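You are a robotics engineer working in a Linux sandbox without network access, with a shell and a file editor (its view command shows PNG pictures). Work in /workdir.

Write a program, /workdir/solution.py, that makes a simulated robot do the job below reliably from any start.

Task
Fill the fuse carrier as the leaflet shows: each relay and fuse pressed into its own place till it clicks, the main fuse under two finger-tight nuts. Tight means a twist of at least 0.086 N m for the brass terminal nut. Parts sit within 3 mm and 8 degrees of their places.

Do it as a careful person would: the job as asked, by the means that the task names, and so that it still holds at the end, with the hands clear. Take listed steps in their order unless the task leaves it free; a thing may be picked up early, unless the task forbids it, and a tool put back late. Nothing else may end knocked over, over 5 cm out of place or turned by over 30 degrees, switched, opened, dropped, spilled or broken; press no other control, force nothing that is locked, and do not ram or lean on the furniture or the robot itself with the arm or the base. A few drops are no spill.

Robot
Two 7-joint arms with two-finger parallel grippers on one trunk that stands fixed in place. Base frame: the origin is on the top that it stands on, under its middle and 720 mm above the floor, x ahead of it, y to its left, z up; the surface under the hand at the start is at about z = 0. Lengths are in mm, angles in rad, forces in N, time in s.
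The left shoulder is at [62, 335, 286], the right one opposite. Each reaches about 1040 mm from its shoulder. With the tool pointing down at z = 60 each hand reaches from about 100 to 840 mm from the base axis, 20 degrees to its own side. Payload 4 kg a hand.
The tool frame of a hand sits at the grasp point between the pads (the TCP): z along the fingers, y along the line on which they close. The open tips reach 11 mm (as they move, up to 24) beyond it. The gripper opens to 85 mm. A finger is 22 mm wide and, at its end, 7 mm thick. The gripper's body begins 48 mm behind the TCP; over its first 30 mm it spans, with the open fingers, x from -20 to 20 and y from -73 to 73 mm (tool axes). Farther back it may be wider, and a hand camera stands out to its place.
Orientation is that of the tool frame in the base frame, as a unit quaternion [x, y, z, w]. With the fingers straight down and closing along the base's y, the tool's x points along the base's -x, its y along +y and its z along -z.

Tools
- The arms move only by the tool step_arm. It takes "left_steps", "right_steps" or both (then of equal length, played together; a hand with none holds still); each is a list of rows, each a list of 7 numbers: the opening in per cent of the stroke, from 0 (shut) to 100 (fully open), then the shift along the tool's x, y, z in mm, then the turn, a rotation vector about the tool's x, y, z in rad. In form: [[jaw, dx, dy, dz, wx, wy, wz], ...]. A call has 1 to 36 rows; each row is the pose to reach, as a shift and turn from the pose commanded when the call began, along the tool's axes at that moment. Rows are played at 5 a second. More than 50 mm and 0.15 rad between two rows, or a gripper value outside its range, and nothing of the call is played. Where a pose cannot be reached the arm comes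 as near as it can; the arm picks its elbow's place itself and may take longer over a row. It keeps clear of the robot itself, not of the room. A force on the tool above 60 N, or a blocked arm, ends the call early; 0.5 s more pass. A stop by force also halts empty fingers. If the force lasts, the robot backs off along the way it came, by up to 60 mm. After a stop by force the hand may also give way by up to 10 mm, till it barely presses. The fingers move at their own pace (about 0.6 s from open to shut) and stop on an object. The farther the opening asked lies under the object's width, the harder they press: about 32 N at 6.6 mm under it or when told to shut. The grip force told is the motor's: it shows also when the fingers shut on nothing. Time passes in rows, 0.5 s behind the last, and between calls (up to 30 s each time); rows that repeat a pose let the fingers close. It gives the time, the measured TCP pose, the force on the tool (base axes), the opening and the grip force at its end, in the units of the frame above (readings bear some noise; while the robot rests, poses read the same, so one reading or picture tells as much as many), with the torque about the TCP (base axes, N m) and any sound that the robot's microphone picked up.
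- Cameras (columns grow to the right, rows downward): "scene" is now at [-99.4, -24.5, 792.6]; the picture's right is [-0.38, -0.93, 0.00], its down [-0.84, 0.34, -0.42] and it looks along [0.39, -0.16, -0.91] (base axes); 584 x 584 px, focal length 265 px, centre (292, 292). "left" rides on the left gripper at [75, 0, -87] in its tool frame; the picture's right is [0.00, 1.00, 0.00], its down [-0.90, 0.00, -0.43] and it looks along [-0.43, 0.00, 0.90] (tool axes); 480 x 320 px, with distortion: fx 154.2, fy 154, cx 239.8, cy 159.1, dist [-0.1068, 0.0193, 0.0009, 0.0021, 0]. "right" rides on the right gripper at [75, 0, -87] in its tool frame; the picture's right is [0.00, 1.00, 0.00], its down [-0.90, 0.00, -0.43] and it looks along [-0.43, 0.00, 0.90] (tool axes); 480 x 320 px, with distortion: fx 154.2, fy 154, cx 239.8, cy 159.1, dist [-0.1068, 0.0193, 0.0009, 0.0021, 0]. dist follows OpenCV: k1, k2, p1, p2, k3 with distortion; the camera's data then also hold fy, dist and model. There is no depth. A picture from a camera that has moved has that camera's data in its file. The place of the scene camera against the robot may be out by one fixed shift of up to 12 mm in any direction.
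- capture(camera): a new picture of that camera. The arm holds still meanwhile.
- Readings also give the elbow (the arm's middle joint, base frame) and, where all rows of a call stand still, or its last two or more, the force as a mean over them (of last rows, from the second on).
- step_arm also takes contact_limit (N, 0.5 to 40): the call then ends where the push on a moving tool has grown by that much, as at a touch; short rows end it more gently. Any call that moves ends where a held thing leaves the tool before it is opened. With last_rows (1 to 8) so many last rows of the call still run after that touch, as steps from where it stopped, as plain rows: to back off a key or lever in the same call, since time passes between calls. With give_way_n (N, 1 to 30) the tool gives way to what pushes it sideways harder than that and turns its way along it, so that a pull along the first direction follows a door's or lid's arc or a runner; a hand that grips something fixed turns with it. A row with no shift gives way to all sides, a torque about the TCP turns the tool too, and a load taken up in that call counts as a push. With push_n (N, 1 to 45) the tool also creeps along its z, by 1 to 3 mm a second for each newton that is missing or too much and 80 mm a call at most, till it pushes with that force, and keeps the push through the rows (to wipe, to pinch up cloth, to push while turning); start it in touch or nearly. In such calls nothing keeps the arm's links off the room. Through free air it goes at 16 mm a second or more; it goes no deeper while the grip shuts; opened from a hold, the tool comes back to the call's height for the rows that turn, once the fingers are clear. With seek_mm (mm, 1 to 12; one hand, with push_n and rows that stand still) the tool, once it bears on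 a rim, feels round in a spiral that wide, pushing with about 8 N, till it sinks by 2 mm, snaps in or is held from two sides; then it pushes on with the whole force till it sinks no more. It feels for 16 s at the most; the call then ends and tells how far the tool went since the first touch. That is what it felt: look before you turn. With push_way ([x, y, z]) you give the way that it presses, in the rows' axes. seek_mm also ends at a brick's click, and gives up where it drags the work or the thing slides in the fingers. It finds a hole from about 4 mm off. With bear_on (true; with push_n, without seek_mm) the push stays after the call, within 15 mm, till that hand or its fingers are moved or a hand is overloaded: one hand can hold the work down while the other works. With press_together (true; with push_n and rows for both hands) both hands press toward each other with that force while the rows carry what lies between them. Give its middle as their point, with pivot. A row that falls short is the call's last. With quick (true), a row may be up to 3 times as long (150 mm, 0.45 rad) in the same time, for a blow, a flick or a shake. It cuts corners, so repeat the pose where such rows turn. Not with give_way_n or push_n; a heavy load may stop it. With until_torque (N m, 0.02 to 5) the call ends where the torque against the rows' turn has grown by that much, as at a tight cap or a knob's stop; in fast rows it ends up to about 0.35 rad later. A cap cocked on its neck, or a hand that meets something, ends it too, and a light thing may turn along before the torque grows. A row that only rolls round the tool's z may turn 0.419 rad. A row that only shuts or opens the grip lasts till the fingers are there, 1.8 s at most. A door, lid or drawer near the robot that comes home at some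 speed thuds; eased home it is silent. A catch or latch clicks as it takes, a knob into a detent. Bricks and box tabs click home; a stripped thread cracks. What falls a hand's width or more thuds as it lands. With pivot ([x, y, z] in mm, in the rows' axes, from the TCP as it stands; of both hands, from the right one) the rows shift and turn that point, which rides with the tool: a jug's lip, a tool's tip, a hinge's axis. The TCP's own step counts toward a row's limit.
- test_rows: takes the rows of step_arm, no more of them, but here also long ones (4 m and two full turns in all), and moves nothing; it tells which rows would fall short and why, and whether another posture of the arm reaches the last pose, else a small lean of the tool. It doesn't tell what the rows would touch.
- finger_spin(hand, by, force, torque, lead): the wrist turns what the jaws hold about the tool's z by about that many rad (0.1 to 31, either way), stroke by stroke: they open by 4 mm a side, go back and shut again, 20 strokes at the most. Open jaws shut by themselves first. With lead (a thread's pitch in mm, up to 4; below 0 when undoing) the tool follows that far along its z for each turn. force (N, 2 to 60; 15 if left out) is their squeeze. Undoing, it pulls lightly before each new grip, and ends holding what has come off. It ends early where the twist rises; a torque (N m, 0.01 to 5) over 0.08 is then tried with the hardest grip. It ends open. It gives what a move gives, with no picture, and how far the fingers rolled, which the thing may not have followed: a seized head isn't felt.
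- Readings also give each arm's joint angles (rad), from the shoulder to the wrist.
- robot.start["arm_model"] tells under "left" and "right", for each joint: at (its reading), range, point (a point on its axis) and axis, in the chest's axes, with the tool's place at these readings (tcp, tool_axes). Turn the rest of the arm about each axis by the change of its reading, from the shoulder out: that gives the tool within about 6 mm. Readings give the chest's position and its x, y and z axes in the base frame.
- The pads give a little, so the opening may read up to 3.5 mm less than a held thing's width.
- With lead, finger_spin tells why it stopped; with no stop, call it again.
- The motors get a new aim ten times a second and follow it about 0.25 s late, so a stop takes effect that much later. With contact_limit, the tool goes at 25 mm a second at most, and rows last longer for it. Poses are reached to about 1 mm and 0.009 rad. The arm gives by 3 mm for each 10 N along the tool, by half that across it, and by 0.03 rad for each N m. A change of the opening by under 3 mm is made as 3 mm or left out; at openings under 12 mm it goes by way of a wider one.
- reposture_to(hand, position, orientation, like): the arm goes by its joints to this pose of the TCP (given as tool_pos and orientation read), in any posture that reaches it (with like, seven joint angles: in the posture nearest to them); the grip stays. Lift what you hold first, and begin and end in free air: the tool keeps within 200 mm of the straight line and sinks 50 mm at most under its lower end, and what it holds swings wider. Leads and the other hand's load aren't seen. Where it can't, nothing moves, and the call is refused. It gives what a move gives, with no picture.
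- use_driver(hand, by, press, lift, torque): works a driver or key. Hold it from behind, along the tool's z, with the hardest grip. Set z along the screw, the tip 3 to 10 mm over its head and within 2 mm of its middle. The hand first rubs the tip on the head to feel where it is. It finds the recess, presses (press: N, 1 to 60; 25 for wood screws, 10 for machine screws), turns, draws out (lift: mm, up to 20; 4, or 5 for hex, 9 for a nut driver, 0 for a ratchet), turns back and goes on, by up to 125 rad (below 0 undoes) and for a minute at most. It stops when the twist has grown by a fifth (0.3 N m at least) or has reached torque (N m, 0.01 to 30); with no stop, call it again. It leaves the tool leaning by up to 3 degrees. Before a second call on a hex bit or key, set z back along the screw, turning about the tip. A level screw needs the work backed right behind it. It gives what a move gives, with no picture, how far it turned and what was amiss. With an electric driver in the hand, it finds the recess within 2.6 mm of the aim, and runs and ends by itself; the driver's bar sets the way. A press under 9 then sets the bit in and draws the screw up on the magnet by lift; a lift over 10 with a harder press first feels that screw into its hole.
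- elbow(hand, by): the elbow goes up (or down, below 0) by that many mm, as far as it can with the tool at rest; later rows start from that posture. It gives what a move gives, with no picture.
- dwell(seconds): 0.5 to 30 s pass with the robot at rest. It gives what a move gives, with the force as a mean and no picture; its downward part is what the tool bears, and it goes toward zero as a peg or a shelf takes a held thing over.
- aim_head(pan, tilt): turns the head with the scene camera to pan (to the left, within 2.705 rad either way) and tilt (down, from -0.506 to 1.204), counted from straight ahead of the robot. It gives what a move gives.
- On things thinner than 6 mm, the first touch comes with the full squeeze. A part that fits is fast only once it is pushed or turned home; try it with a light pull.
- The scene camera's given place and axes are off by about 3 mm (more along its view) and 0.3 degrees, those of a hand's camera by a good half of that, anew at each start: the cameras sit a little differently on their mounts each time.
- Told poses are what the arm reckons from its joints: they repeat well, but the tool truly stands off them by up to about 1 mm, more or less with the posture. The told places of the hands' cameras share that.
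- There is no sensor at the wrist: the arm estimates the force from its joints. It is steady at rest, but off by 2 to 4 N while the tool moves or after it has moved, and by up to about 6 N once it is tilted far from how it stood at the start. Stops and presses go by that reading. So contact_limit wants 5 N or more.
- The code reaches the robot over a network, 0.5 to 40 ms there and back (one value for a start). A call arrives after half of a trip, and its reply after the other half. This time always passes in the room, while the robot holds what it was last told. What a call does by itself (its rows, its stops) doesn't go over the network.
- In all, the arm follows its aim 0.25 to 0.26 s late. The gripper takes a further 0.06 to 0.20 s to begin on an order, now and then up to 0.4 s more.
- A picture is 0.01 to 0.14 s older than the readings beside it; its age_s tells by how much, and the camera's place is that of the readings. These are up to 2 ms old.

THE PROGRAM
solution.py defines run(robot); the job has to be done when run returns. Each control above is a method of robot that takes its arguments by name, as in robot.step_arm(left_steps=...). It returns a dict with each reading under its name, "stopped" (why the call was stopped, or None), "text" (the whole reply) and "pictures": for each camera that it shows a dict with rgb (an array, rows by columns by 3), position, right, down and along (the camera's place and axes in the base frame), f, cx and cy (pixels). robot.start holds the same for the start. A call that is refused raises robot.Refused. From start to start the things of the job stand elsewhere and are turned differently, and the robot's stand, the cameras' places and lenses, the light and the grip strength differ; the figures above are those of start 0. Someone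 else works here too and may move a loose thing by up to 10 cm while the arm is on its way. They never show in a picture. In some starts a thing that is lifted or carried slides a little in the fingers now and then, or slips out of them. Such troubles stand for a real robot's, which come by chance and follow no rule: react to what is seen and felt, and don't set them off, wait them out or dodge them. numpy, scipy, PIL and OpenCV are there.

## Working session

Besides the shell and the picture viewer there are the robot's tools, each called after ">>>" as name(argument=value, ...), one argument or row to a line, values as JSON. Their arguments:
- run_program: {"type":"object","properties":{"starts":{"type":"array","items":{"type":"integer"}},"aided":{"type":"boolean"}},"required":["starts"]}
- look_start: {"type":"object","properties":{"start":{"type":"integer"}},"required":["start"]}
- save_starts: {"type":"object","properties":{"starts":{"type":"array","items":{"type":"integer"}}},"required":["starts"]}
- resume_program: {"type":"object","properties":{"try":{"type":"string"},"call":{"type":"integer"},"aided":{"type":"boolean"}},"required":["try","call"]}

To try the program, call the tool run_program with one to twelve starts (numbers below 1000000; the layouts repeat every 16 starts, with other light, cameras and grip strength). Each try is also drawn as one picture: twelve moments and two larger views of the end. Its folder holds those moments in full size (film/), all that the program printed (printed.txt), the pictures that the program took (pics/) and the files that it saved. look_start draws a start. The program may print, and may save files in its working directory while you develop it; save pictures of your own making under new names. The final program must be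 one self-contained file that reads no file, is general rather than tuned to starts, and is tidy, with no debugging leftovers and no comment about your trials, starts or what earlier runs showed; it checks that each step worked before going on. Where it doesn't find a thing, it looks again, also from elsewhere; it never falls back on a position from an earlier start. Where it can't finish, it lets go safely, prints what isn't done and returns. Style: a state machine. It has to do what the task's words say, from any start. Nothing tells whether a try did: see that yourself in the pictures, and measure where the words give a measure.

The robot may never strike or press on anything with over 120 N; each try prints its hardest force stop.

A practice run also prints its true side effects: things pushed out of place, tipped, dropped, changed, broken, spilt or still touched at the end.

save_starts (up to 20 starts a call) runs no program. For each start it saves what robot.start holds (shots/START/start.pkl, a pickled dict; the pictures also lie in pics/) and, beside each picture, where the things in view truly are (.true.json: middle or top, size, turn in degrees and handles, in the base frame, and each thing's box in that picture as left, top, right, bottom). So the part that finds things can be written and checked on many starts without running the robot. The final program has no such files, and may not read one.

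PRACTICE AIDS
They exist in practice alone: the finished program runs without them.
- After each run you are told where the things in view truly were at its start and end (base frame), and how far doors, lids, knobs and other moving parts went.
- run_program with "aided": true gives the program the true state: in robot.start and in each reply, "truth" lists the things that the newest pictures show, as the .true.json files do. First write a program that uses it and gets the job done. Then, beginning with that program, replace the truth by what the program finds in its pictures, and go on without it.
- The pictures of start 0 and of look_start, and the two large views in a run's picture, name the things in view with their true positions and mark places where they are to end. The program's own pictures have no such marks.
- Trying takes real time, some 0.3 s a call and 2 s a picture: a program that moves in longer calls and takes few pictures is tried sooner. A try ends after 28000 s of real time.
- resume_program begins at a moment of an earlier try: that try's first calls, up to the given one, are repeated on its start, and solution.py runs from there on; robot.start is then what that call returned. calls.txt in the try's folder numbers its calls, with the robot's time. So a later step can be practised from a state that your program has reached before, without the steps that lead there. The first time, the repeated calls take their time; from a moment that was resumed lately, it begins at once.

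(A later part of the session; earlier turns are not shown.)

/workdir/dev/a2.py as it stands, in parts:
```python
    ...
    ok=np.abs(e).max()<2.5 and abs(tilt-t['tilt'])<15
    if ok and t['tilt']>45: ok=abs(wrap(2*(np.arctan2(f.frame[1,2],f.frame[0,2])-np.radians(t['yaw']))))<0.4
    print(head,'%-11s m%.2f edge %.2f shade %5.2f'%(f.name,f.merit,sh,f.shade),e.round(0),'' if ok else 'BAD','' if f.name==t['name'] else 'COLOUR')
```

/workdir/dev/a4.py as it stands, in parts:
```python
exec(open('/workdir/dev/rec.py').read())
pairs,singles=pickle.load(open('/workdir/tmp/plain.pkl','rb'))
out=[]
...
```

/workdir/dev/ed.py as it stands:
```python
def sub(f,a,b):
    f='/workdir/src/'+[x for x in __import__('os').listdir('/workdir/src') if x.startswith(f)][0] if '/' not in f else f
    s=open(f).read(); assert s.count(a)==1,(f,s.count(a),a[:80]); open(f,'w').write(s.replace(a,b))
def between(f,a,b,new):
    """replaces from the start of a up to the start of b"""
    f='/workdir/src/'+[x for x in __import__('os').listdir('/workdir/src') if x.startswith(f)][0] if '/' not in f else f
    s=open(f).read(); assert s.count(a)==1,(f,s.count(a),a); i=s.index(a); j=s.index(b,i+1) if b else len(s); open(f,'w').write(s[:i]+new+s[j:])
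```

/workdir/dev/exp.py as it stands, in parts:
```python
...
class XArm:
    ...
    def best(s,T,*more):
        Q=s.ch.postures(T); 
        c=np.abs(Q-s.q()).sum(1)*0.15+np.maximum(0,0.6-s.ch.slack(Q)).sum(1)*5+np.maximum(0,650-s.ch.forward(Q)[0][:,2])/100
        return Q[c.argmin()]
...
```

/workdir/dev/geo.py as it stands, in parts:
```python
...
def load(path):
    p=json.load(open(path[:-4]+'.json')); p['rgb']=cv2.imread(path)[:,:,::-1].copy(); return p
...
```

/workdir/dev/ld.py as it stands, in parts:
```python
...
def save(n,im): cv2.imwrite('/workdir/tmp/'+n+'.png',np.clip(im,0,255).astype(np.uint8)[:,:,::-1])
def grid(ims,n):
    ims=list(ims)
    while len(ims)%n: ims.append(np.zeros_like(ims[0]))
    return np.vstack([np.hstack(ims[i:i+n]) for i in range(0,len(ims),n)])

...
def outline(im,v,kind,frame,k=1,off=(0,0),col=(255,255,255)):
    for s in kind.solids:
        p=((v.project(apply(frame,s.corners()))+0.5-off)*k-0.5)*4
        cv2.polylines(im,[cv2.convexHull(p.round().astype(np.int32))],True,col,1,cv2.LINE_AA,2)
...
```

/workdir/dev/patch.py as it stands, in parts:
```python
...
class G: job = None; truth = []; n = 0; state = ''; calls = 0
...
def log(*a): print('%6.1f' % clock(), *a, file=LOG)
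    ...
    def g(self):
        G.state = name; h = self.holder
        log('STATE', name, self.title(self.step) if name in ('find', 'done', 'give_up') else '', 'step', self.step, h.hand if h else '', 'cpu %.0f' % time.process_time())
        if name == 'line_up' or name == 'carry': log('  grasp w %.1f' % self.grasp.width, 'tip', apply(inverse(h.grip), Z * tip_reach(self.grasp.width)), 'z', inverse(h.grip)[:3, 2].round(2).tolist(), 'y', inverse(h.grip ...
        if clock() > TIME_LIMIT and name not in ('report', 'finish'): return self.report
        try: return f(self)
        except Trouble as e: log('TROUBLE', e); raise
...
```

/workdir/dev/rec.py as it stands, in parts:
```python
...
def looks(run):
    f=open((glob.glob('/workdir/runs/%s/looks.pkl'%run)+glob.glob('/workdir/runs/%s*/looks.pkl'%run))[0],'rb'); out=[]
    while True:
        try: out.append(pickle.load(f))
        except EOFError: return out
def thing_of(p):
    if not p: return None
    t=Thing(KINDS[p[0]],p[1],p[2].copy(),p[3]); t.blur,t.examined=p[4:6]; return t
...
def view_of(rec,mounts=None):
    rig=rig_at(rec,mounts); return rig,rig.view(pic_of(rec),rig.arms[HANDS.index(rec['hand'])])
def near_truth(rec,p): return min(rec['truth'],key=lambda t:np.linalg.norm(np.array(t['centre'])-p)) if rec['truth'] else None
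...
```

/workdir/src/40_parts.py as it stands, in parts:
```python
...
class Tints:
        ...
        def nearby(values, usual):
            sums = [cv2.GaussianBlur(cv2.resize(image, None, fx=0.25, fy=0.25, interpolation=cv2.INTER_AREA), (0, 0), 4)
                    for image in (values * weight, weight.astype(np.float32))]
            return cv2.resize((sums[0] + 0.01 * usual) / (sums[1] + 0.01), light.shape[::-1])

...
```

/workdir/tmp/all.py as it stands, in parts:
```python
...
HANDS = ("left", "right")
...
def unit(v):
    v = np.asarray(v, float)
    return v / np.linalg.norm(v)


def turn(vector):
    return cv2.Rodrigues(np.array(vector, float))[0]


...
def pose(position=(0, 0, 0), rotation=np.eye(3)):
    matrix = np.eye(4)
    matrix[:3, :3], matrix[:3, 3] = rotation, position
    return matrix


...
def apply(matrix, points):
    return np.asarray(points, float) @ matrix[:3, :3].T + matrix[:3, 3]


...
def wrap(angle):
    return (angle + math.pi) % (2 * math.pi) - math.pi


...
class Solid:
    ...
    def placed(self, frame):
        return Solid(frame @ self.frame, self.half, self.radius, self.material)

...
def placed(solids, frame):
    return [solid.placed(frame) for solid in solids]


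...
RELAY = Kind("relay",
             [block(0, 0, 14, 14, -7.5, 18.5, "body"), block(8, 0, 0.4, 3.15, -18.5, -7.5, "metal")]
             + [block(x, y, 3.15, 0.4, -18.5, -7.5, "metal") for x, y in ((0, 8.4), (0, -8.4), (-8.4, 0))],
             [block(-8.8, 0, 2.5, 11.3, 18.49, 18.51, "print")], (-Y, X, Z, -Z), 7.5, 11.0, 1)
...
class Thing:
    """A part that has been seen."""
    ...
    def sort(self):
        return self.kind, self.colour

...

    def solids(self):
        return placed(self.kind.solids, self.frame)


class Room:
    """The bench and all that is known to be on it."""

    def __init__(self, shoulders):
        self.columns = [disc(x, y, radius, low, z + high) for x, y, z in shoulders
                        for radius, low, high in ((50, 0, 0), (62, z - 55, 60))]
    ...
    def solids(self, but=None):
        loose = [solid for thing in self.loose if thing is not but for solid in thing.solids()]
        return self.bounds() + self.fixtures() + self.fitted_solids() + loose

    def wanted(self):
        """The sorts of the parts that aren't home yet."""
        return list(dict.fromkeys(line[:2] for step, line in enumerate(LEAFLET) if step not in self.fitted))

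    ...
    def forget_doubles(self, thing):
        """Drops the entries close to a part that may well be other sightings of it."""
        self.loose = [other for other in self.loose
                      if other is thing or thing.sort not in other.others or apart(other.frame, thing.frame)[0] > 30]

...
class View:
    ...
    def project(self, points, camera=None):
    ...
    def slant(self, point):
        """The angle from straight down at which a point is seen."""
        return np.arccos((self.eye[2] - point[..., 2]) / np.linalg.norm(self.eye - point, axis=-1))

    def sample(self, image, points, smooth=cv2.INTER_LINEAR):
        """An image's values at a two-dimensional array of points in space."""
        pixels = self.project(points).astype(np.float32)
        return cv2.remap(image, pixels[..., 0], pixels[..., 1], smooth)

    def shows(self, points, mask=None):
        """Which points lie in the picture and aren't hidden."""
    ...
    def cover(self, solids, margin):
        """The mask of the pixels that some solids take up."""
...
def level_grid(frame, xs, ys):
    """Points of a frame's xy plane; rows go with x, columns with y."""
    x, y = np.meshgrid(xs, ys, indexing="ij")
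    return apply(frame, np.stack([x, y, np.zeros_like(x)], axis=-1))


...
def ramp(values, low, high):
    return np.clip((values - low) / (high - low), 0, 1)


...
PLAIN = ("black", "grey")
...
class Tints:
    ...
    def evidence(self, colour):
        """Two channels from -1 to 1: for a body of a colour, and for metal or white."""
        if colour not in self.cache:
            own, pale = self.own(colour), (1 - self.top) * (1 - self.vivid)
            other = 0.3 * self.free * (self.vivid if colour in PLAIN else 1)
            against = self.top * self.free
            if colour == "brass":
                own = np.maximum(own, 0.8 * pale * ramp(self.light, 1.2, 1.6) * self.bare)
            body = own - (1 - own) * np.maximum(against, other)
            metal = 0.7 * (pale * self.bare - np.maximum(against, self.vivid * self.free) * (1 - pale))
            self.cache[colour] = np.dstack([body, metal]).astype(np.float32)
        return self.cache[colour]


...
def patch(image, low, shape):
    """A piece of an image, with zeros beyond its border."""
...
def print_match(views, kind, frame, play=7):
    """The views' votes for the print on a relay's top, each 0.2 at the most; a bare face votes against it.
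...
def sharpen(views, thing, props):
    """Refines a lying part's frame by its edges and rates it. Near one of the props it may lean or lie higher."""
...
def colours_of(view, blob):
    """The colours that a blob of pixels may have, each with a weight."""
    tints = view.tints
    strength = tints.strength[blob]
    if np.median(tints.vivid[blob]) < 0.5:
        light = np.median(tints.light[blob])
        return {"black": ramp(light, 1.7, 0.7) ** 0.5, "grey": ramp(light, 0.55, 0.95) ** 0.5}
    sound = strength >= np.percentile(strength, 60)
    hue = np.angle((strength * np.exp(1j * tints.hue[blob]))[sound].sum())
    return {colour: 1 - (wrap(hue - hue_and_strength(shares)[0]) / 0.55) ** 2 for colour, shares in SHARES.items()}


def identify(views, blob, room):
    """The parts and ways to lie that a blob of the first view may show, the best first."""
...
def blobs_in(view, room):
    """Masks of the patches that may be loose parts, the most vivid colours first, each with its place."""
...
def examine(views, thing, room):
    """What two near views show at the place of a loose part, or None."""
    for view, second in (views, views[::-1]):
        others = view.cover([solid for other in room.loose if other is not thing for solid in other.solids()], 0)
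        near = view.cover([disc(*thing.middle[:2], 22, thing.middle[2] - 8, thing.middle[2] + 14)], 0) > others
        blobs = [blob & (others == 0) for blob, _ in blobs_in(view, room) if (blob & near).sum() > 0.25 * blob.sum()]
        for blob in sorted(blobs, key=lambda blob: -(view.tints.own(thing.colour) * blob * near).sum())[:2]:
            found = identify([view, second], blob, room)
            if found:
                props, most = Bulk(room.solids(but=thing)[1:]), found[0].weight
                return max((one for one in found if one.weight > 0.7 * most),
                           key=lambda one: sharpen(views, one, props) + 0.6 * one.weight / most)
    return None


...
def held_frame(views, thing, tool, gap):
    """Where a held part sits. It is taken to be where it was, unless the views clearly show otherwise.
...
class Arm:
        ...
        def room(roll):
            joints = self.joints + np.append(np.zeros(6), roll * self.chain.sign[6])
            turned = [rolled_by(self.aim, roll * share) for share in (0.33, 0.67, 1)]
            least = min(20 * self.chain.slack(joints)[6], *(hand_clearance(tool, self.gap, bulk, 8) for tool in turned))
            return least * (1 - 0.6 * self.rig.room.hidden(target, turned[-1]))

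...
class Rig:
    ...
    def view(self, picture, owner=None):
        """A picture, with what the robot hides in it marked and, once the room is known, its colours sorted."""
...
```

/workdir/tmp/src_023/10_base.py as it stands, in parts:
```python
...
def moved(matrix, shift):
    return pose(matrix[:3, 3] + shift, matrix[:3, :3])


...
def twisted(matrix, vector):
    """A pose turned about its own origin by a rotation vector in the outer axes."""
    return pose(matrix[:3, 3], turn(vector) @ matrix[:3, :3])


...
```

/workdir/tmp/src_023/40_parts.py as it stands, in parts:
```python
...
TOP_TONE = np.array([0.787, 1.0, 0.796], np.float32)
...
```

```bash
cd /workdir; cat dev/ed.py dev/ld.py; python3 - <<'E'
exec(open('dev/ed.py').read())
between('40',"        green, light = shares[..., 1] - 1 / 3","        def nearby",'''        green = np.log(cv2.GaussianBlur(tone, (0, 0), 0.7) + 0.005) @ np.float32((-0.5, 1, -0.5)) / -math.log(TOP_TONE[0])
        light = tone.mean(axis=2)
        weight = (np.abs(green - 1.05) < 0.55) & (self.strength < 0.09) & (light > 0.4) & (view.bare > 0)

''')
between('40',"        green = green / nearby(green, 0.052)","        self.free, self.bare",'''        green = green / nearby(green, 1.0)
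        self.glaring_green = ramp(green * np.minimum(self.light, 1.6), 1.5, 2.0) * ramp(green, 1.0, 1.3)
        self.top = (ramp(green - 0.35 * ramp(self.light, 0.95, 0.3), 0.27, 0.75) * ramp(self.light, 0.07, 0.16)
                    * ramp(self.light, 1.7, 1.3) * ramp(self.strength, 0.17, 0.1) * (1 - self.glaring_green))
''')
E
sed -n 18,44p src/40_parts.py; cat > dev/a2.sh <<'E'
cd /workdir; (python3 dev/a2.py 0 2 > tmp/a2_0.txt &  python3 dev/a2.py 1 2 > tmp/a2_1.txt; wait); sort -n tmp/a2_?.txt > tmp/a2_new.txt;  grep "BAD\|COLOUR" tmp/a2_new.txt
E
python3 dev/build.py; time bash dev/a2.sh
```

```text
def sub(f,a,b):
    f='/workdir/src/'+[x for x in __import__('os').listdir('/workdir/src') if x.startswith(f)][0] if '/' not in f else f
    s=open(f).read(); assert s.count(a)==1,(f,s.count(a),a[:80]); open(f,'w').write(s.replace(a,b))
def between(f,a,b,new):
    """replaces from the start of a up to the start of b"""
    f='/workdir/src/'+[x for x in __import__('os').listdir('/workdir/src') if x.startswith(f)][0] if '/' not in f else f
    s=open(f).read(); assert s.count(a)==1,(f,s.count(a),a); i=s.index(a); j=s.index(b,i+1) if b else len(s); open(f,'w').write(s[:i]+new+s[j:])
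import glob,pickle,time,json
def src(*pre): return ''.join(open(f).read() for f in sorted(glob.glob('/workdir/src/*.py')) if not pre or f.split('/')[-1][:2] in pre)
exec(compile(src(),'/workdir/tmp/all.py','exec')); open('/workdir/tmp/all.py','w').write(src())
np.set_printoptions(precision=1,suppress=True,linewidth=190)
def save(n,im): cv2.imwrite('/workdir/tmp/'+n+'.png',np.clip(im,0,255).astype(np.uint8)[:,:,::-1])
def grid(ims,n):
    ims=list(ims)
    while len(ims)%n: ims.append(np.zeros_like(ims[0]))
    return np.vstack([np.hstack(ims[i:i+n]) for i in range(0,len(ims),n)])

exec(open('/workdir/dev/tr.py').read())
def start_of(s): return pickle.load(open(f'/workdir/shots/{s}/start.pkl','rb'))
def truth_of(s,cam): return json.load(open(f'/workdir/shots/{s}/pics/000_{cam}.true.json'))['things']
class FR:
    def __init__(s,st): s.start=st
def rig_of(s):
    st=start_of(s); rig=Rig(FR(st)); v=rig.view(st['pictures']['scene']); room=rig.room
    room.bench=find_bench(v); room.carrier=find_carrier(v,room.bench)
    room.leaflet=find_leaflet(v,room); room.rack=find_rack([v],room.carrier); return rig,st
def tinted(v,room):
    v.expect(room,[]); v.tints=Tints(v,v.balance(v.bare,None)[1]); return v
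def outline(im,v,kind,frame,k=1,off=(0,0),col=(255,255,255)):
    for s in kind.solids:
        p=((v.project(apply(frame,s.corners()))+0.5-off)*k-0.5)*4
        cv2.polylines(im,[cv2.convexHull(p.round().astype(np.int32))],True,col,1,cv2.LINE_AA,2)
def crop(v,kind,frame,label='',n=60,k=4,gain=0.7):
    c=v.project(frame[:3,3]).round().astype(int)-n//2
    im=patch(v.rgb,c,np.array((n,n))); im=cv2.resize(255*(im/255)**gain,None,fx=k,fy=k,interpolation=cv2.INTER_CUBIC).clip(0,255).astype(np.uint8)
    outline(im,v,kind,frame,k,c); cv2.putText(im,label,(2,12),0,.42,(255,255,0),1,cv2.LINE_AA); return im
class Tints:
    """What each pixel of a view says for and against the parts' materials."""

    def __init__(self, view, top_light):
        tone = view.rgb / top_light
        soft = cv2.GaussianBlur(tone, (0, 0), 0.6) + 0.03
        shares = soft / soft.sum(axis=2, keepdims=True)
        self.hue, self.strength = hue_and_strength(shares)
        green = np.log(cv2.GaussianBlur(tone, (0, 0), 0.7) + 0.005) @ np.float32((-0.5, 1, -0.5)) / -math.log(TOP_TONE[0])
        light = tone.mean(axis=2)
        weight = (np.abs(green - 1.05) < 0.55) & (self.strength < 0.09) & (light > 0.4) & (view.bare > 0)

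        def nearby(values, usual):
            sums = [cv2.GaussianBlur(cv2.resize(image, None, fx=0.25, fy=0.25, interpolation=cv2.INTER_AREA), (0, 0), 4)
                    for image in (values * weight, weight.astype(np.float32))]
            return cv2.resize((sums[0] + 0.01 * usual) / (sums[1] + 0.01), light.shape[::-1])

        self.light = light / nearby(light, TOP_TONE.mean())
        self.whiteness = tone.min(axis=2)
        self.vivid = ramp(self.strength, 0.06, 0.12)
        green = green / nearby(green, 1.0)
        self.glaring_green = ramp(green * np.minimum(self.light, 1.6), 1.5, 2.0) * ramp(green, 1.0, 1.3)
        self.top = (ramp(green - 0.35 * ramp(self.light, 0.95, 0.3), 0.27, 0.75) * ramp(self.light, 0.07, 0.16)
                    * ramp(self.light, 1.7, 1.3) * ramp(self.strength, 0.17, 0.1) * (1 - self.glaring_green))
        self.free, self.bare = view.free.astype(np.float32), (view.bare | view.rack_top).astype(np.float32)
        wooden = self.hue[(view.rack > 0) & (np.abs(self.hue - 0.46) < 0.15) & (self.strength > 0.1)]
        wooden = ramp(np.abs(self.hue - (np.median(wooden) if len(wooden) > 200 else 0.46)), 0.12, 0.06)
2601 lines
 17 018_26  43 black relay d  1 grey relay  m0.94 edge 0.51 shade  0.01 [1. 0. 0.]  COLOUR
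 32 018_29  36 black relay d 10 grey relay  m0.96 edge 0.47 shade  0.00 [0. 1. 0.]  COLOUR
 49 018_33  33 black relay d  5 black relay m0.62 edge 0.33 shade -2.00 [ 5. -0.  0.] BAD 
 54 018_38 141 black relay d 10 none BAD
 55 018_38 143 black relay d 11 none BAD
 57 018_38 152 grey relay  d  7 black relay m0.86 edge 0.42 shade -0.25 [-0.  0.  0.]  COLOUR
 60 018_38 167 grey relay  d  9 grey relay  m0.90 edge 0.48 shade  2.00 [ 0. -0.  0.] BAD 
 73 020_120  36 grey relay  d 23 grey relay  m0.92 edge 0.45 shade  1.00 [-1.  1. -1.] BAD 
 74 020_120  38 grey relay  d 15 grey relay  m0.86 edge 0.42 shade  0.04 [-0.  1.  0.] BAD 
 75 020_120  40 grey relay  d 13 grey relay  m0.87 edge 0.43 shade  0.07 [-1.  1.  0.] BAD 
 76 020_120  42 grey relay  d  1 grey relay  m0.94 edge 0.40 shade  0.66 [-0. -0.  0.] BAD 
 77 020_120  44 grey relay  d 13 grey relay  m0.93 edge 0.43 shade  0.10 [-1.  1.  0.] BAD 
 89 020_43  36 black relay d  7 black relay m0.60 edge 0.38 shade -0.31 [2. 5. 0.] BAD 
 96 020_44  42 black relay d  1 black relay m0.83 edge 0.56 shade -0.98 [ 1. -1.  0.] BAD 
130 021_52   6 black relay d  6 black relay m0.68 edge 0.28 shade -2.00 [3. 4. 0.] BAD 
135 022_52   6 black relay d  7 black relay m0.66 edge 0.28 shade -2.00 [2. 4. 0.] BAD 
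152 023_61  37 black relay d  1 black relay m0.68 edge 0.32 shade -2.00 [-6. -5.  2.] BAD 
177 023_69  24 black relay d  6 black relay m0.64 edge 0.32 shade -2.00 [-2. -4.  0.] BAD 
187 023_70  56 grey relay  d  6 black relay m0.73 edge 0.46 shade -1.47 [-1.  0.  0.]  COLOUR
192 023_70 218 grey relay  d  1 black relay m0.70 edge 0.42 shade -0.01 [-0.  0. -0.]  COLOUR
196 023_70 341 grey relay  d  1 black relay m0.81 edge 0.43 shade -0.45 [ 0. -0. -0.]  COLOUR
real	0m44.003s
user	1m25.314s
sys	0m0.419s
```

```bash
cd /workdir; cat > dev/a3.py <<'E'
# crops of pairs with the fit and the evidence: a3.py i i i
exec(open('/workdir/dev/rec.py').read())
import sys
pairs,_=pickle.load(open('/workdir/tmp/plain.pkl','rb'))
ims=[];N=80;K=2
for i in map(int,sys.argv[1:]):
    a,b=pairs[i]; rig,v0=view_of(a); v1=view_of(b)[1]; th=thing_of(a['thing'])
    th=min(rig.room.loose,key=lambda x:np.linalg.norm(x.middle-th.middle)); rig.room.forget_doubles(th); f=examine([v0,v1],th,rig.room)
    for v in (v0,v1):
        c=v.project(th.middle).round().astype(int)-N//2
        im=patch(v.rgb,c,np.array((N,N))); im=255*(im/im.max())**0.6
        im=cv2.resize(im,None,fx=K,fy=K,interpolation=cv2.INTER_CUBIC).clip(0,255).astype(np.uint8)
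        if f: outline(im,v,f.kind,f.frame,K,c,(255,0,255))
        cv2.putText(im,'%d'%i,(2,12),0,.42,(255,255,0),1,cv2.LINE_AA); ims.append(im)
        e=patch(v.tints.evidence('black'),c,np.array((N,N)))[...,0]
        ims.append(cv2.resize(np.dstack([128+127*e]*3),None,fx=K,fy=K).astype(np.uint8))
save('a',grid(ims,8))
E
python3 dev/a3.py 49 54 60 74 89 96 130 152 177 187
```

```text
(no output)
```

View /workdir/tmp/a.png

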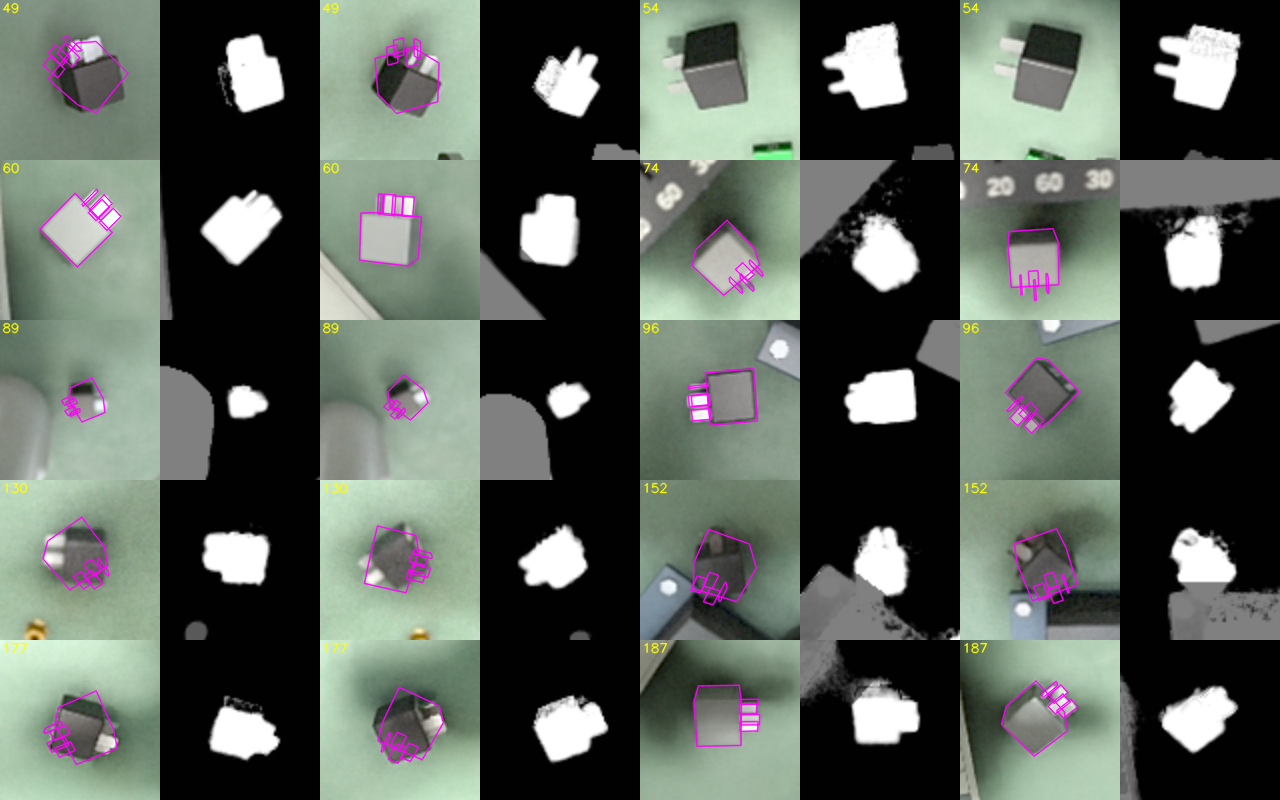

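```bash
cd /workdir; python3 - <<'E'
exec(open('dev/ed.py').read())
between('40',"        self.top = (ramp(green - 0.35","        self.free, self.bare",'''        self.top = (ramp(green - 0.35 * ramp(self.light, 0.95, 0.3), 0.27, 0.75) * ramp(self.light, 0.05, 0.13)
                    * ramp(self.light, 1.7, 1.3) * ramp(self.strength, 0.17, 0.1) * (1 - self.glaring_green))
''')
sub('40',"            against = self.top * self.free\n","            against = self.top * self.free * ramp(self.light, 0.2, 0.45)     # a dark face may mirror the top\n")
sub('40','''        light = np.median(tints.light[blob])
        return {"black": ramp(light, 1.7, 0.7) ** 0.5, "grey": ramp(light, 0.55, 0.95) ** 0.5}
''','''        return dict(zip(PLAIN, (0.6, 1) if np.median(tints.light[blob]) > 0.85 else (1, 0.6)))
''')
sub('40','''                return max((one for one in found if one.weight > 0.7 * most),
                           key=lambda one: sharpen(views, one, props) + 0.6 * one.weight / most)
''','''                found = [one for one in found if one.weight > 0.7 * most]
                if found[0].kind is RELAY:
                    found += [copy.copy(found[0]) for _ in range(2)]
                    for one, angle in zip(found[-2:], (0.52, -0.52)):
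                        one.frame = moved(twisted(moved(one.frame, one.middle - one.top), Z * angle), one.top - one.middle)
                return max(found, key=lambda one: sharpen(views, one, props) + 0.6 * one.weight / most)
''')
E
grep -n "^import\|^from" src/10_base.py; grep -n -A4 "^def twisted\|^def moved\|^def rolled_by" src/10_base.py
```

```text
5:import functools
6:import itertools
7:import math
8:import re
10:import cv2
11:import numpy as np
12:from scipy import ndimage
13:from scipy.optimize import least_squares
14:from scipy.spatial.transform import Rotation
62:def moved(matrix, shift):
63-    return pose(matrix[:3, 3] + shift, matrix[:3, :3])
64-
65-
66-def backed(tool, distance):
--
71:def rolled_by(matrix, angle):
72-    """A pose turned about its own z."""
73-    return matrix @ pose(rotation=spins(angle, 2))
74-
75-
76:def twisted(matrix, vector):
77-    """A pose turned about its own origin by a rotation vector in the outer axes."""
78-    return pose(matrix[:3, 3], turn(vector) @ matrix[:3, :3])
79-
80-
```

```bash
cd /workdir; python3 - <<'E'
exec(open('dev/ed.py').read())
between('40',"                if found[0].kind is RELAY:\n","                return max(found, key",'''                found += [found[0].swung(angle) for angle in (0.52, -0.52) if found[0].kind is RELAY]
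''')
sub('25','''    def solids(self):
        return placed(self.kind.solids, self.frame)
''','''    def solids(self):
        return placed(self.kind.solids, self.frame)

    def swung(self, angle):
        """A copy that is turned about the upright through its body."""
        other = copy.copy(self)
        other.frame = pose(self.top, turn(Z * angle)) @ moved(self.frame, -self.top)
        return other
''')
sub('10','import functools\n','import copy\nimport functools\n')
sub('/workdir/dev/a2.py',"if ok and t['tilt']>45: ok=abs(wrap(2*(","if ok and t['tilt']>45: ok=abs(wrap(4*(")
sub('/workdir/dev/a2.py',"np.radians(t['yaw']))))<0.4","np.radians(t['yaw']))))<0.8")
E
time bash dev/a2.sh; grep -c none tmp/a2_new.txt; awk '!/none/' tmp/a2_new.txt | grep -o "edge [0-9.]*" | sort | uniq -c | head -8
```

```text
 17 018_26  43 black relay d  1 grey relay  m0.94 edge 0.51 shade  0.01 [1. 0. 0.]  COLOUR
 32 018_29  36 black relay d 10 grey relay  m0.96 edge 0.47 shade  0.00 [0. 1. 0.]  COLOUR
 54 018_38 141 black relay d 10 none BAD
 55 018_38 143 black relay d 11 none BAD
 57 018_38 152 grey relay  d  7 black relay m0.88 edge 0.42 shade -0.25 [-0.  0.  0.]  COLOUR
 89 020_43  36 black relay d  7 black relay m0.62 edge 0.48 shade -0.36 [1. 7. 0.] BAD 
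114 020_52  36 black relay d  7 black relay m0.74 edge 0.34 shade -2.00 [-6.  5.  0.] BAD 
152 023_61  37 black relay d  1 black relay m0.72 edge 0.38 shade -2.00 [-7. -8.  0.] BAD 
187 023_70  56 grey relay  d  6 black relay m0.75 edge 0.44 shade -1.48 [-1.  1. -1.]  COLOUR
192 023_70 218 grey relay  d  1 black relay m0.71 edge 0.42 shade -0.01 [-0.  0. -0.]  COLOUR
196 023_70 341 grey relay  d  1 black relay m0.82 edge 0.43 shade -0.45 [ 0. -0. -0.]  COLOUR
29
      1 edge 0.33
      2 edge 0.34
      1 edge 0.35
      4 edge 0.36
      3 edge 0.38
      2 edge 0.39
      4 edge 0.40
     11 edge 0.41
real	0m58.865s
user	1m54.629s
sys	0m0.339s
```

```bash
cd /workdir; python3 dev/a3.py 89 114 152 54; python3 - <<'E'
exec(open('/workdir/dev/rec.py').read())
pairs,_=pickle.load(open('/workdir/tmp/plain.pkl','rb'))
for i in (54,89,114,152):
    a,b=pairs[i]; th=thing_of(a['thing']); print(i,near_truth(a,th.middle),a['picture']['position'],a['room'][5])
E
```

```text
54 {'name': 'black relay', 'centre': [133.0, 10.0, 14.0], 'size': [28.0, 28.0, 37.0], 'yaw': 170.0, 'tilt': 90, 'foot_top_z': [0.0, 28.0]} [183.4 105.2 133.8] [0, 1]
89 {'name': 'black relay', 'centre': [1.0, 258.0, 14.0], 'size': [28.0, 28.0, 37.0], 'yaw': -141.0, 'tilt': 90, 'foot_top_z': [0.0, 28.0]} [103.9 128.6 287.5] [0, 1, 2, 3, 4]
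114 {'name': 'black relay', 'centre': [316.0, 66.0, 14.0], 'size': [28.0, 28.0, 37.0], 'yaw': -89.0, 'tilt': 90, 'foot_top_z': [0.0, 28.0]} [388.2  79.2 188.4] [0, 1, 2]
152 {'name': 'black relay', 'centre': [370.0, 165.0, 14.0], 'size': [28.0, 28.0, 37.0], 'yaw': 48.0, 'tilt': 90, 'foot_top_z': [0.0, 28.0]} [423.9 207.5 187.8] [0, 1, 2, 3, 4]
```

View /workdir/tmp/a.png

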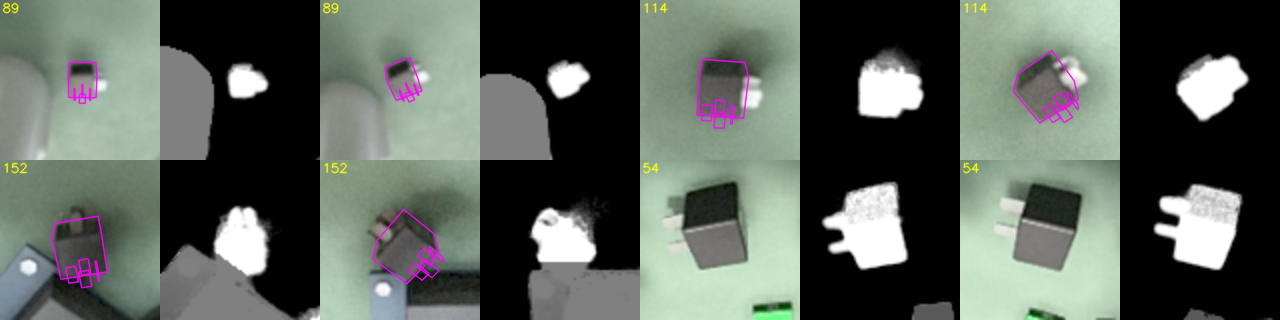

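```bash
cd /workdir; python3 - <<'E'
exec(open('/workdir/dev/rec.py').read())
pairs,_=pickle.load(open('/workdir/tmp/plain.pkl','rb'))
a,b=pairs[54]; rig,v=view_of(a); th=thing_of(a['thing']); print(th.name,th.middle,[(o.name,o.middle) for o in rig.room.loose if np.linalg.norm(o.middle-th.middle)<60])
for bl,p in blobs_in(v,rig.room):
    if np.linalg.norm(p-th.middle)<60: print(p,bl.sum(),colours_of(v,bl),[(t.name,t.merit) for t in identify([v],bl,rig.room)], rig.room.wanted())
E
```

```text
black relay [136.3   0.1  14. ] [('grey relay', array([132.7,  10.2,  14. ])), ('black relay', array([136.3,   0.1,  14. ])), ('black relay', array([135.4,  -0.5,  14. ]))]
[132.4   4.1   6. ] 1135 {'black': 1, 'grey': 0.6} [('black relay', 0.6961227925018194), ('black relay', 0.7095189359861972), ('black relay', 0.6877335895402735), ('black relay', 0.4846235351917058)] [(<__main__.Kind object at 0x7f2433d7ce10>, 'brass'), (<__main__.Kind object at 0x7f2433d7cf50>, 'black'), (<__main__.Kind object at 0x7f2433d7cf50>, 'grey'), (<__main__.Kind object at 0x7f2433d7cf50>, 'blue'), (<__main__.Kind object at 0x7f2434216c40>, 'pink'), (<__main__.Kind object at 0x7f2434216c40>, 'green'), (<__main__.Kind object at 0x7f2434216c40>, 'yellow'), (<__main__.Kind object at 0x7f2434216d70>, 'green'), (<__main__.Kind object at 0x7f2434216d70>, 'yellow'), (<__main__.Kind object at 0x7f2434216d70>, 'red'), (<__main__.Kind object at 0x7f2434216d70>, 'orange'), (<__main__.Kind object at 0x7f2434216d70>, 'blue')]
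```

```bash
cd /workdir; python3 - <<'E'
exec(open('dev/ed.py').read())
sub('40','''                return max(found, key=lambda one: sharpen(views, one, props) + 0.6 * one.weight / most)
''','''                best = max(found, key=lambda one: sharpen(views, one, props) + 0.6 * one.weight / most)
                if best.kind is RELAY:
                    sharpen(views, best, props)
                return best
''')
sub('/workdir/dev/a2.py',"    print(head,'%-11s m","    if ok: fits[i]=(f.frame,t['name'])\n    print(head,'%-11s m")
sub('/workdir/dev/a2.py',"k,m=int","fits={}\nk,m=int")
open('/workdir/dev/a2.py','a').write("pickle.dump(fits,open('/workdir/tmp/fits%d.pkl'%k,'wb'))\n")
E
time bash dev/a2.sh
cat > dev/a6.py <<'E'
# per-face light of the plain relays
exec(open('/workdir/dev/rec.py').read())
pairs,_=pickle.load(open('/workdir/tmp/plain.pkl','rb')); fits={}
for k in (0,1): fits.update(pickle.load(open('/workdir/tmp/fits%d.pkl'%k,'rb')))
out=[]
for i,(frame,name) in sorted(fits.items()):
    if name not in('black relay','grey relay'): continue
    for j,r in enumerate(pairs[i]):
        rig,v=view_of(r); th=Thing(RELAY,'black',frame); core=apply(frame,(RELAY.low+RELAY.high)/2); half=(RELAY.high-RELAY.low)/2
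        ring=(v.cover(th.solids(),12)>v.cover(th.solids(),3))&(v.bare>0)&(v.tints.top>0.7)
        adj=np.percentile(v.tints.light[ring],[25,50,75]) if ring.sum()>20 else np.ones(3)
        body=v.cover([th.solids()[0]],0)&v.free; body=cv2.erode(body,np.ones((3,3),np.uint8))>0
        if body.sum()<20: continue
        d=dict(i=i,j=j,name=name,run=r['run'],adj=adj,body=np.percentile(v.tints.light[body],[2,5,10,30,50]),slant=float(v.slant(core)),sides=[])
        for ax in range(3):
            for s in (1,-1):
                n=s*frame[:3,ax]; c=core+n*half[ax]; cos=n@unit(v.eye-c)
                if cos<0.15: continue
                a,b=[frame[:3,k] for k in range(3) if k!=ax]; g=np.arange(-8,9,2)
                pts=c+g[:,None,None]*a+g[None,:,None]*b
                if not v.shows(pts).all(): continue
                val=np.percentile(v.sample(v.tints.light,pts),30)
                if n[2]>0.7: d['top']=val
                else: d['sides'].append((cos,val))
        out.append(d)
pickle.dump(out,open('/workdir/tmp/faces.pkl','wb'))
E
python3 dev/a6.py; python3 - <<'E'
import pickle,numpy as np,cv2
D=[d for d in pickle.load(open('/workdir/tmp/faces.pkl','rb')) if 'top' in d]
im=np.full((480,1440,3),255,np.uint8)
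def dot(k,x,y,d): cv2.circle(im,(int(k*480+x*240),int(470-y*235)),3,(0,0,255) if d['name'][0]=='g' else (0,0,0),-1)
for d in D:
    dot(0,d['adj'][1],d['top'],d); dot(1,d['body'][1],d['top'],d)
    for c,v in d['sides']: dot(2,c*2,v,d)
for k in range(3):
    for t in (0,.5,1,1.5): cv2.line(im,(int(k*480+t*240),0),(int(k*480+t*240),480),(200,200,200)); cv2.line(im,(0,int(470-t*235)),(1440,int(470-t*235)),(200,200,200))
cv2.imwrite('/workdir/tmp/a.png',im)
E
```

```text
 17 018_26  43 black relay d  1 grey relay  m0.94 edge 0.51 shade  0.01 [1. 0. 0.]  COLOUR
 54 018_38 141 black relay d 10 none BAD
 55 018_38 143 black relay d 11 none BAD
 57 018_38 152 grey relay  d  7 black relay m0.88 edge 0.42 shade -0.25 [-0.  0.  0.]  COLOUR
187 023_70  56 grey relay  d  6 black relay m0.75 edge 0.44 shade -1.48 [-1.  1. -1.]  COLOUR
192 023_70 218 grey relay  d  1 black relay m0.71 edge 0.42 shade -0.01 [-0.  0. -0.]  COLOUR
196 023_70 341 grey relay  d  1 black relay m0.82 edge 0.43 shade -0.45 [ 0. -0. -0.]  COLOUR
real	1m12.710s
user	2m19.653s
sys	0m0.428s
```

View /workdir/tmp/a.png

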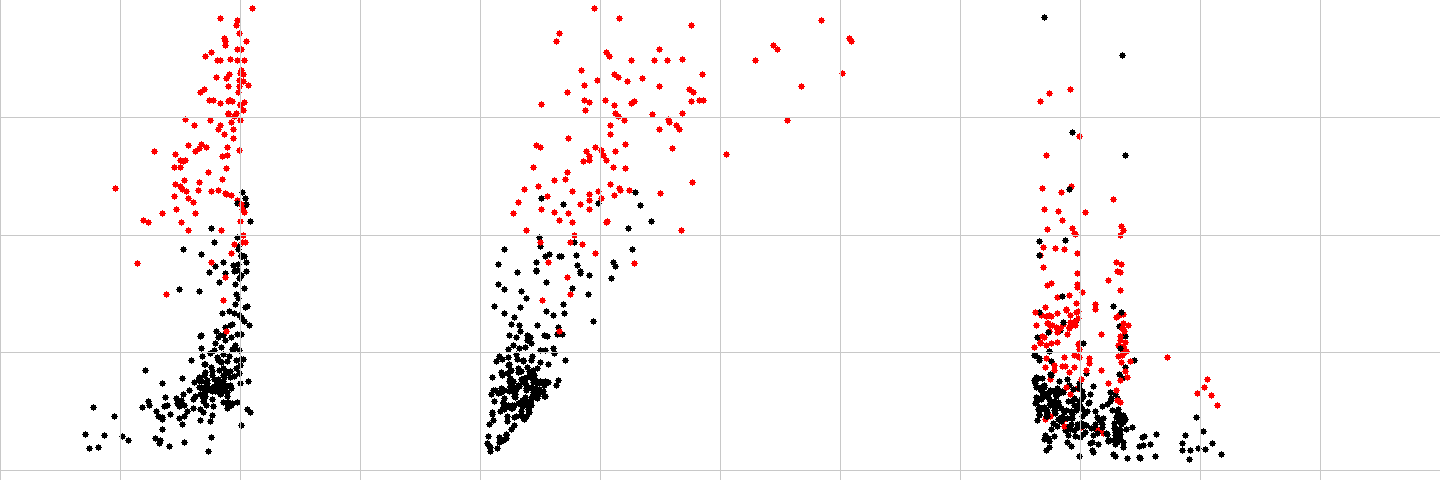

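```bash
cd /workdir; python3 - <<'E'
exec(open('dev/ed.py').read())
sub('/workdir/dev/a6.py',"        for ax in range(3):\n","""        tl=rig.arms[HANDS.index(r['hand'])].top_colour[1]; d['tl']=tl; d['ring']=v.rgb[ring]
        d['ring2']=v.rgb[(v.cover(th.solids(),30)>v.cover(th.solids(),3))&(v.bare>0)&(v.tints.top>0.7)]
        for ax in range(3):
""")
sub('/workdir/dev/a6.py',"                if n[2]>0.7: d['top']=val\n","                if n[2]>0.7: d['top']=val; d['raw']=v.sample(v.rgb,pts).mean(axis=2); d['sight']=unit(v.eye-c); d['up']=frame[2,2]\n")
E
python3 dev/a6.py; cat > dev/a7.py <<'E'
import pickle,numpy as np,cv2
D=[d for d in pickle.load(open('/workdir/tmp/faces.pkl','rb')) if 'top' in d and len(d['ring'])>20]
im=np.full((480,1440,3),255,np.uint8)
def dot(k,x,y,d): cv2.circle(im,(int(k*480+x*240),int(470-y*235)),3,((255,0,255) if '70' in d['run'][-2:] else (0,0,255)) if d['name'][0]=='g' else (0,0,0),-1)
for d in D:
    L=np.percentile(d['raw'],30)
    for k,key,g in((0,'ring',1),(1,'ring',2.2),(2,'ring2',1)):
        r=(d[key]/255)**g; e=np.median(r[:,1]-(r[:,0]+r[:,2])/2); w=np.median((r[:,0]+r[:,2])/2)
        if g==1: dot(k,w/e/3,L/255/e/4.5,d)
        else: dot(k,w/e*0.7,((L/255)**g/e)**.5/1.6,d)
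for k in range(3):
    for t in (0,.5,1,1.5): cv2.line(im,(int(k*480+t*240),0),(int(k*480+t*240),480),(200,200,200)); cv2.line(im,(0,int(470-t*235)),(1440,int(470-t*235)),(200,200,200))
cv2.imwrite('/workdir/tmp/a.png',im)
E
python3 dev/a7.py
```

```text
(no output)
```

View /workdir/tmp/a.png

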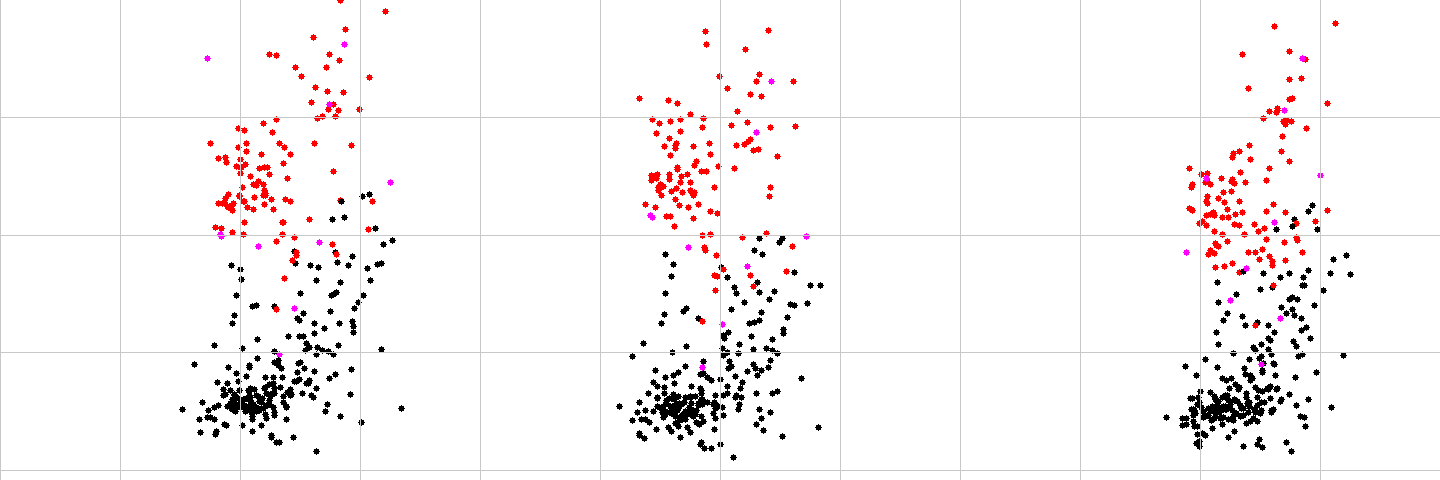

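```bash
cd /workdir; cat > dev/a8.py <<'E'
exec(open('/workdir/dev/rec.py').read())
held=[]
for f in sorted(glob.glob('/workdir/runs/0*/looks.pkl')):
    run=f.split('/')[-2]
    if run<'018': continue
    for r in looks(run):
        load=next((a[2] for a in r['arms'] if a[2]),None)
        if r['state']=='line_up' and load and load[1] in PLAIN: r['run']=run; held.append(r)
pickle.dump(held,open('/workdir/tmp/heldplain.pkl','wb')); print(len(held))
E
python3 dev/a8.py; cat > dev/a9.py <<'E'
exec(open('/workdir/dev/rec.py').read())
ims=[];R=[]
for r in pickle.load(open('/workdir/tmp/heldplain.pkl','rb')):
    rig,v=view_of(r); arm=next(a for a in rig.arms if a.load); th=arm.load
    th.frame=held_frame([v],th,arm.tool,arm.gap); t=near_truth(r,th.middle)
    top=th.frame@pose(Z*19); pts=level_grid(top,*[np.arange(-12,13)]*2); seen=v.shows(pts); w=v.sample(v.tints.whiteness,pts)
    lo,hi=np.percentile(w[seen],(30,95)); pm=print_match([v],RELAY,th.frame)
    R.append((t['name'] if t else '?',hi/lo,lo,pm,seen.mean(),r['run'],r['n'],v.sample(v.rgb,level_grid(top,*[np.arange(-18,18,.5)]*2))))
R.sort(key=lambda x:x[1])
for name in sorted({x[0] for x in R}): print(name,np.array([x[1] for x in R if x[0]==name]).round(1).tolist())
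for x in R:
    im=(255*(x[-1]/x[-1].max())**.7).astype(np.uint8); im=cv2.resize(im,(80,80)); cv2.putText(im,'%s %.1f %.2f'%(x[0][0],x[1],x[3]),(1,10),0,.33,(255,255,0),1); ims.append(im)
save('a',grid(ims[:112],16))
E
python3 dev/a9.py
```

```text
132
black relay [4.4, 4.5, 4.8, 5.0, 5.0, 5.0, 5.1, 5.2, 5.4, 5.4, 5.5, 5.5, 5.6, 5.7, 5.8, 5.8, 5.9, 5.9, 6.0, 6.1, 6.4, 6.5, 6.5, 6.9, 6.9, 7.1, 7.3, 7.3, 7.4, 7.5, 7.6, 7.6, 7.8, 7.8, 7.9, 7.9, 8.0, 8.0, 8.0, 8.1, 8.1, 8.1, 8.2, 8.3, 8.3, 8.4, 8.4, 8.4, 8.5, 8.5, 8.6, 8.7, 8.7, 8.7, 8.7, 8.8, 8.9, 8.9, 9.1, 9.1, 9.2, 9.3, 9.4, 9.4, 9.4, 9.5, 9.6, 10.2, 10.2, 10.2, 10.4, 10.5, 10.5, 10.9, 10.9, 11.0, 11.1, 11.2, 11.5, 11.6, 13.6, 13.6, 14.3, 14.5, 14.6, 15.5]
grey relay [1.8, 1.9, 1.9, 1.9, 1.9, 2.0, 2.0, 2.0, 2.0, 2.0, 2.1, 2.1, 2.1, 2.1, 2.1, 2.2, 2.2, 2.2, 2.2, 2.2, 2.3, 2.3, 2.3, 2.3, 2.4, 2.4, 2.4, 2.4, 2.5, 2.5, 2.5, 2.5, 2.6, 2.6, 2.6, 2.6, 2.6, 2.7, 2.7, 2.7, 2.8, 2.8, 2.8, 2.9, 3.1, 3.1]
```

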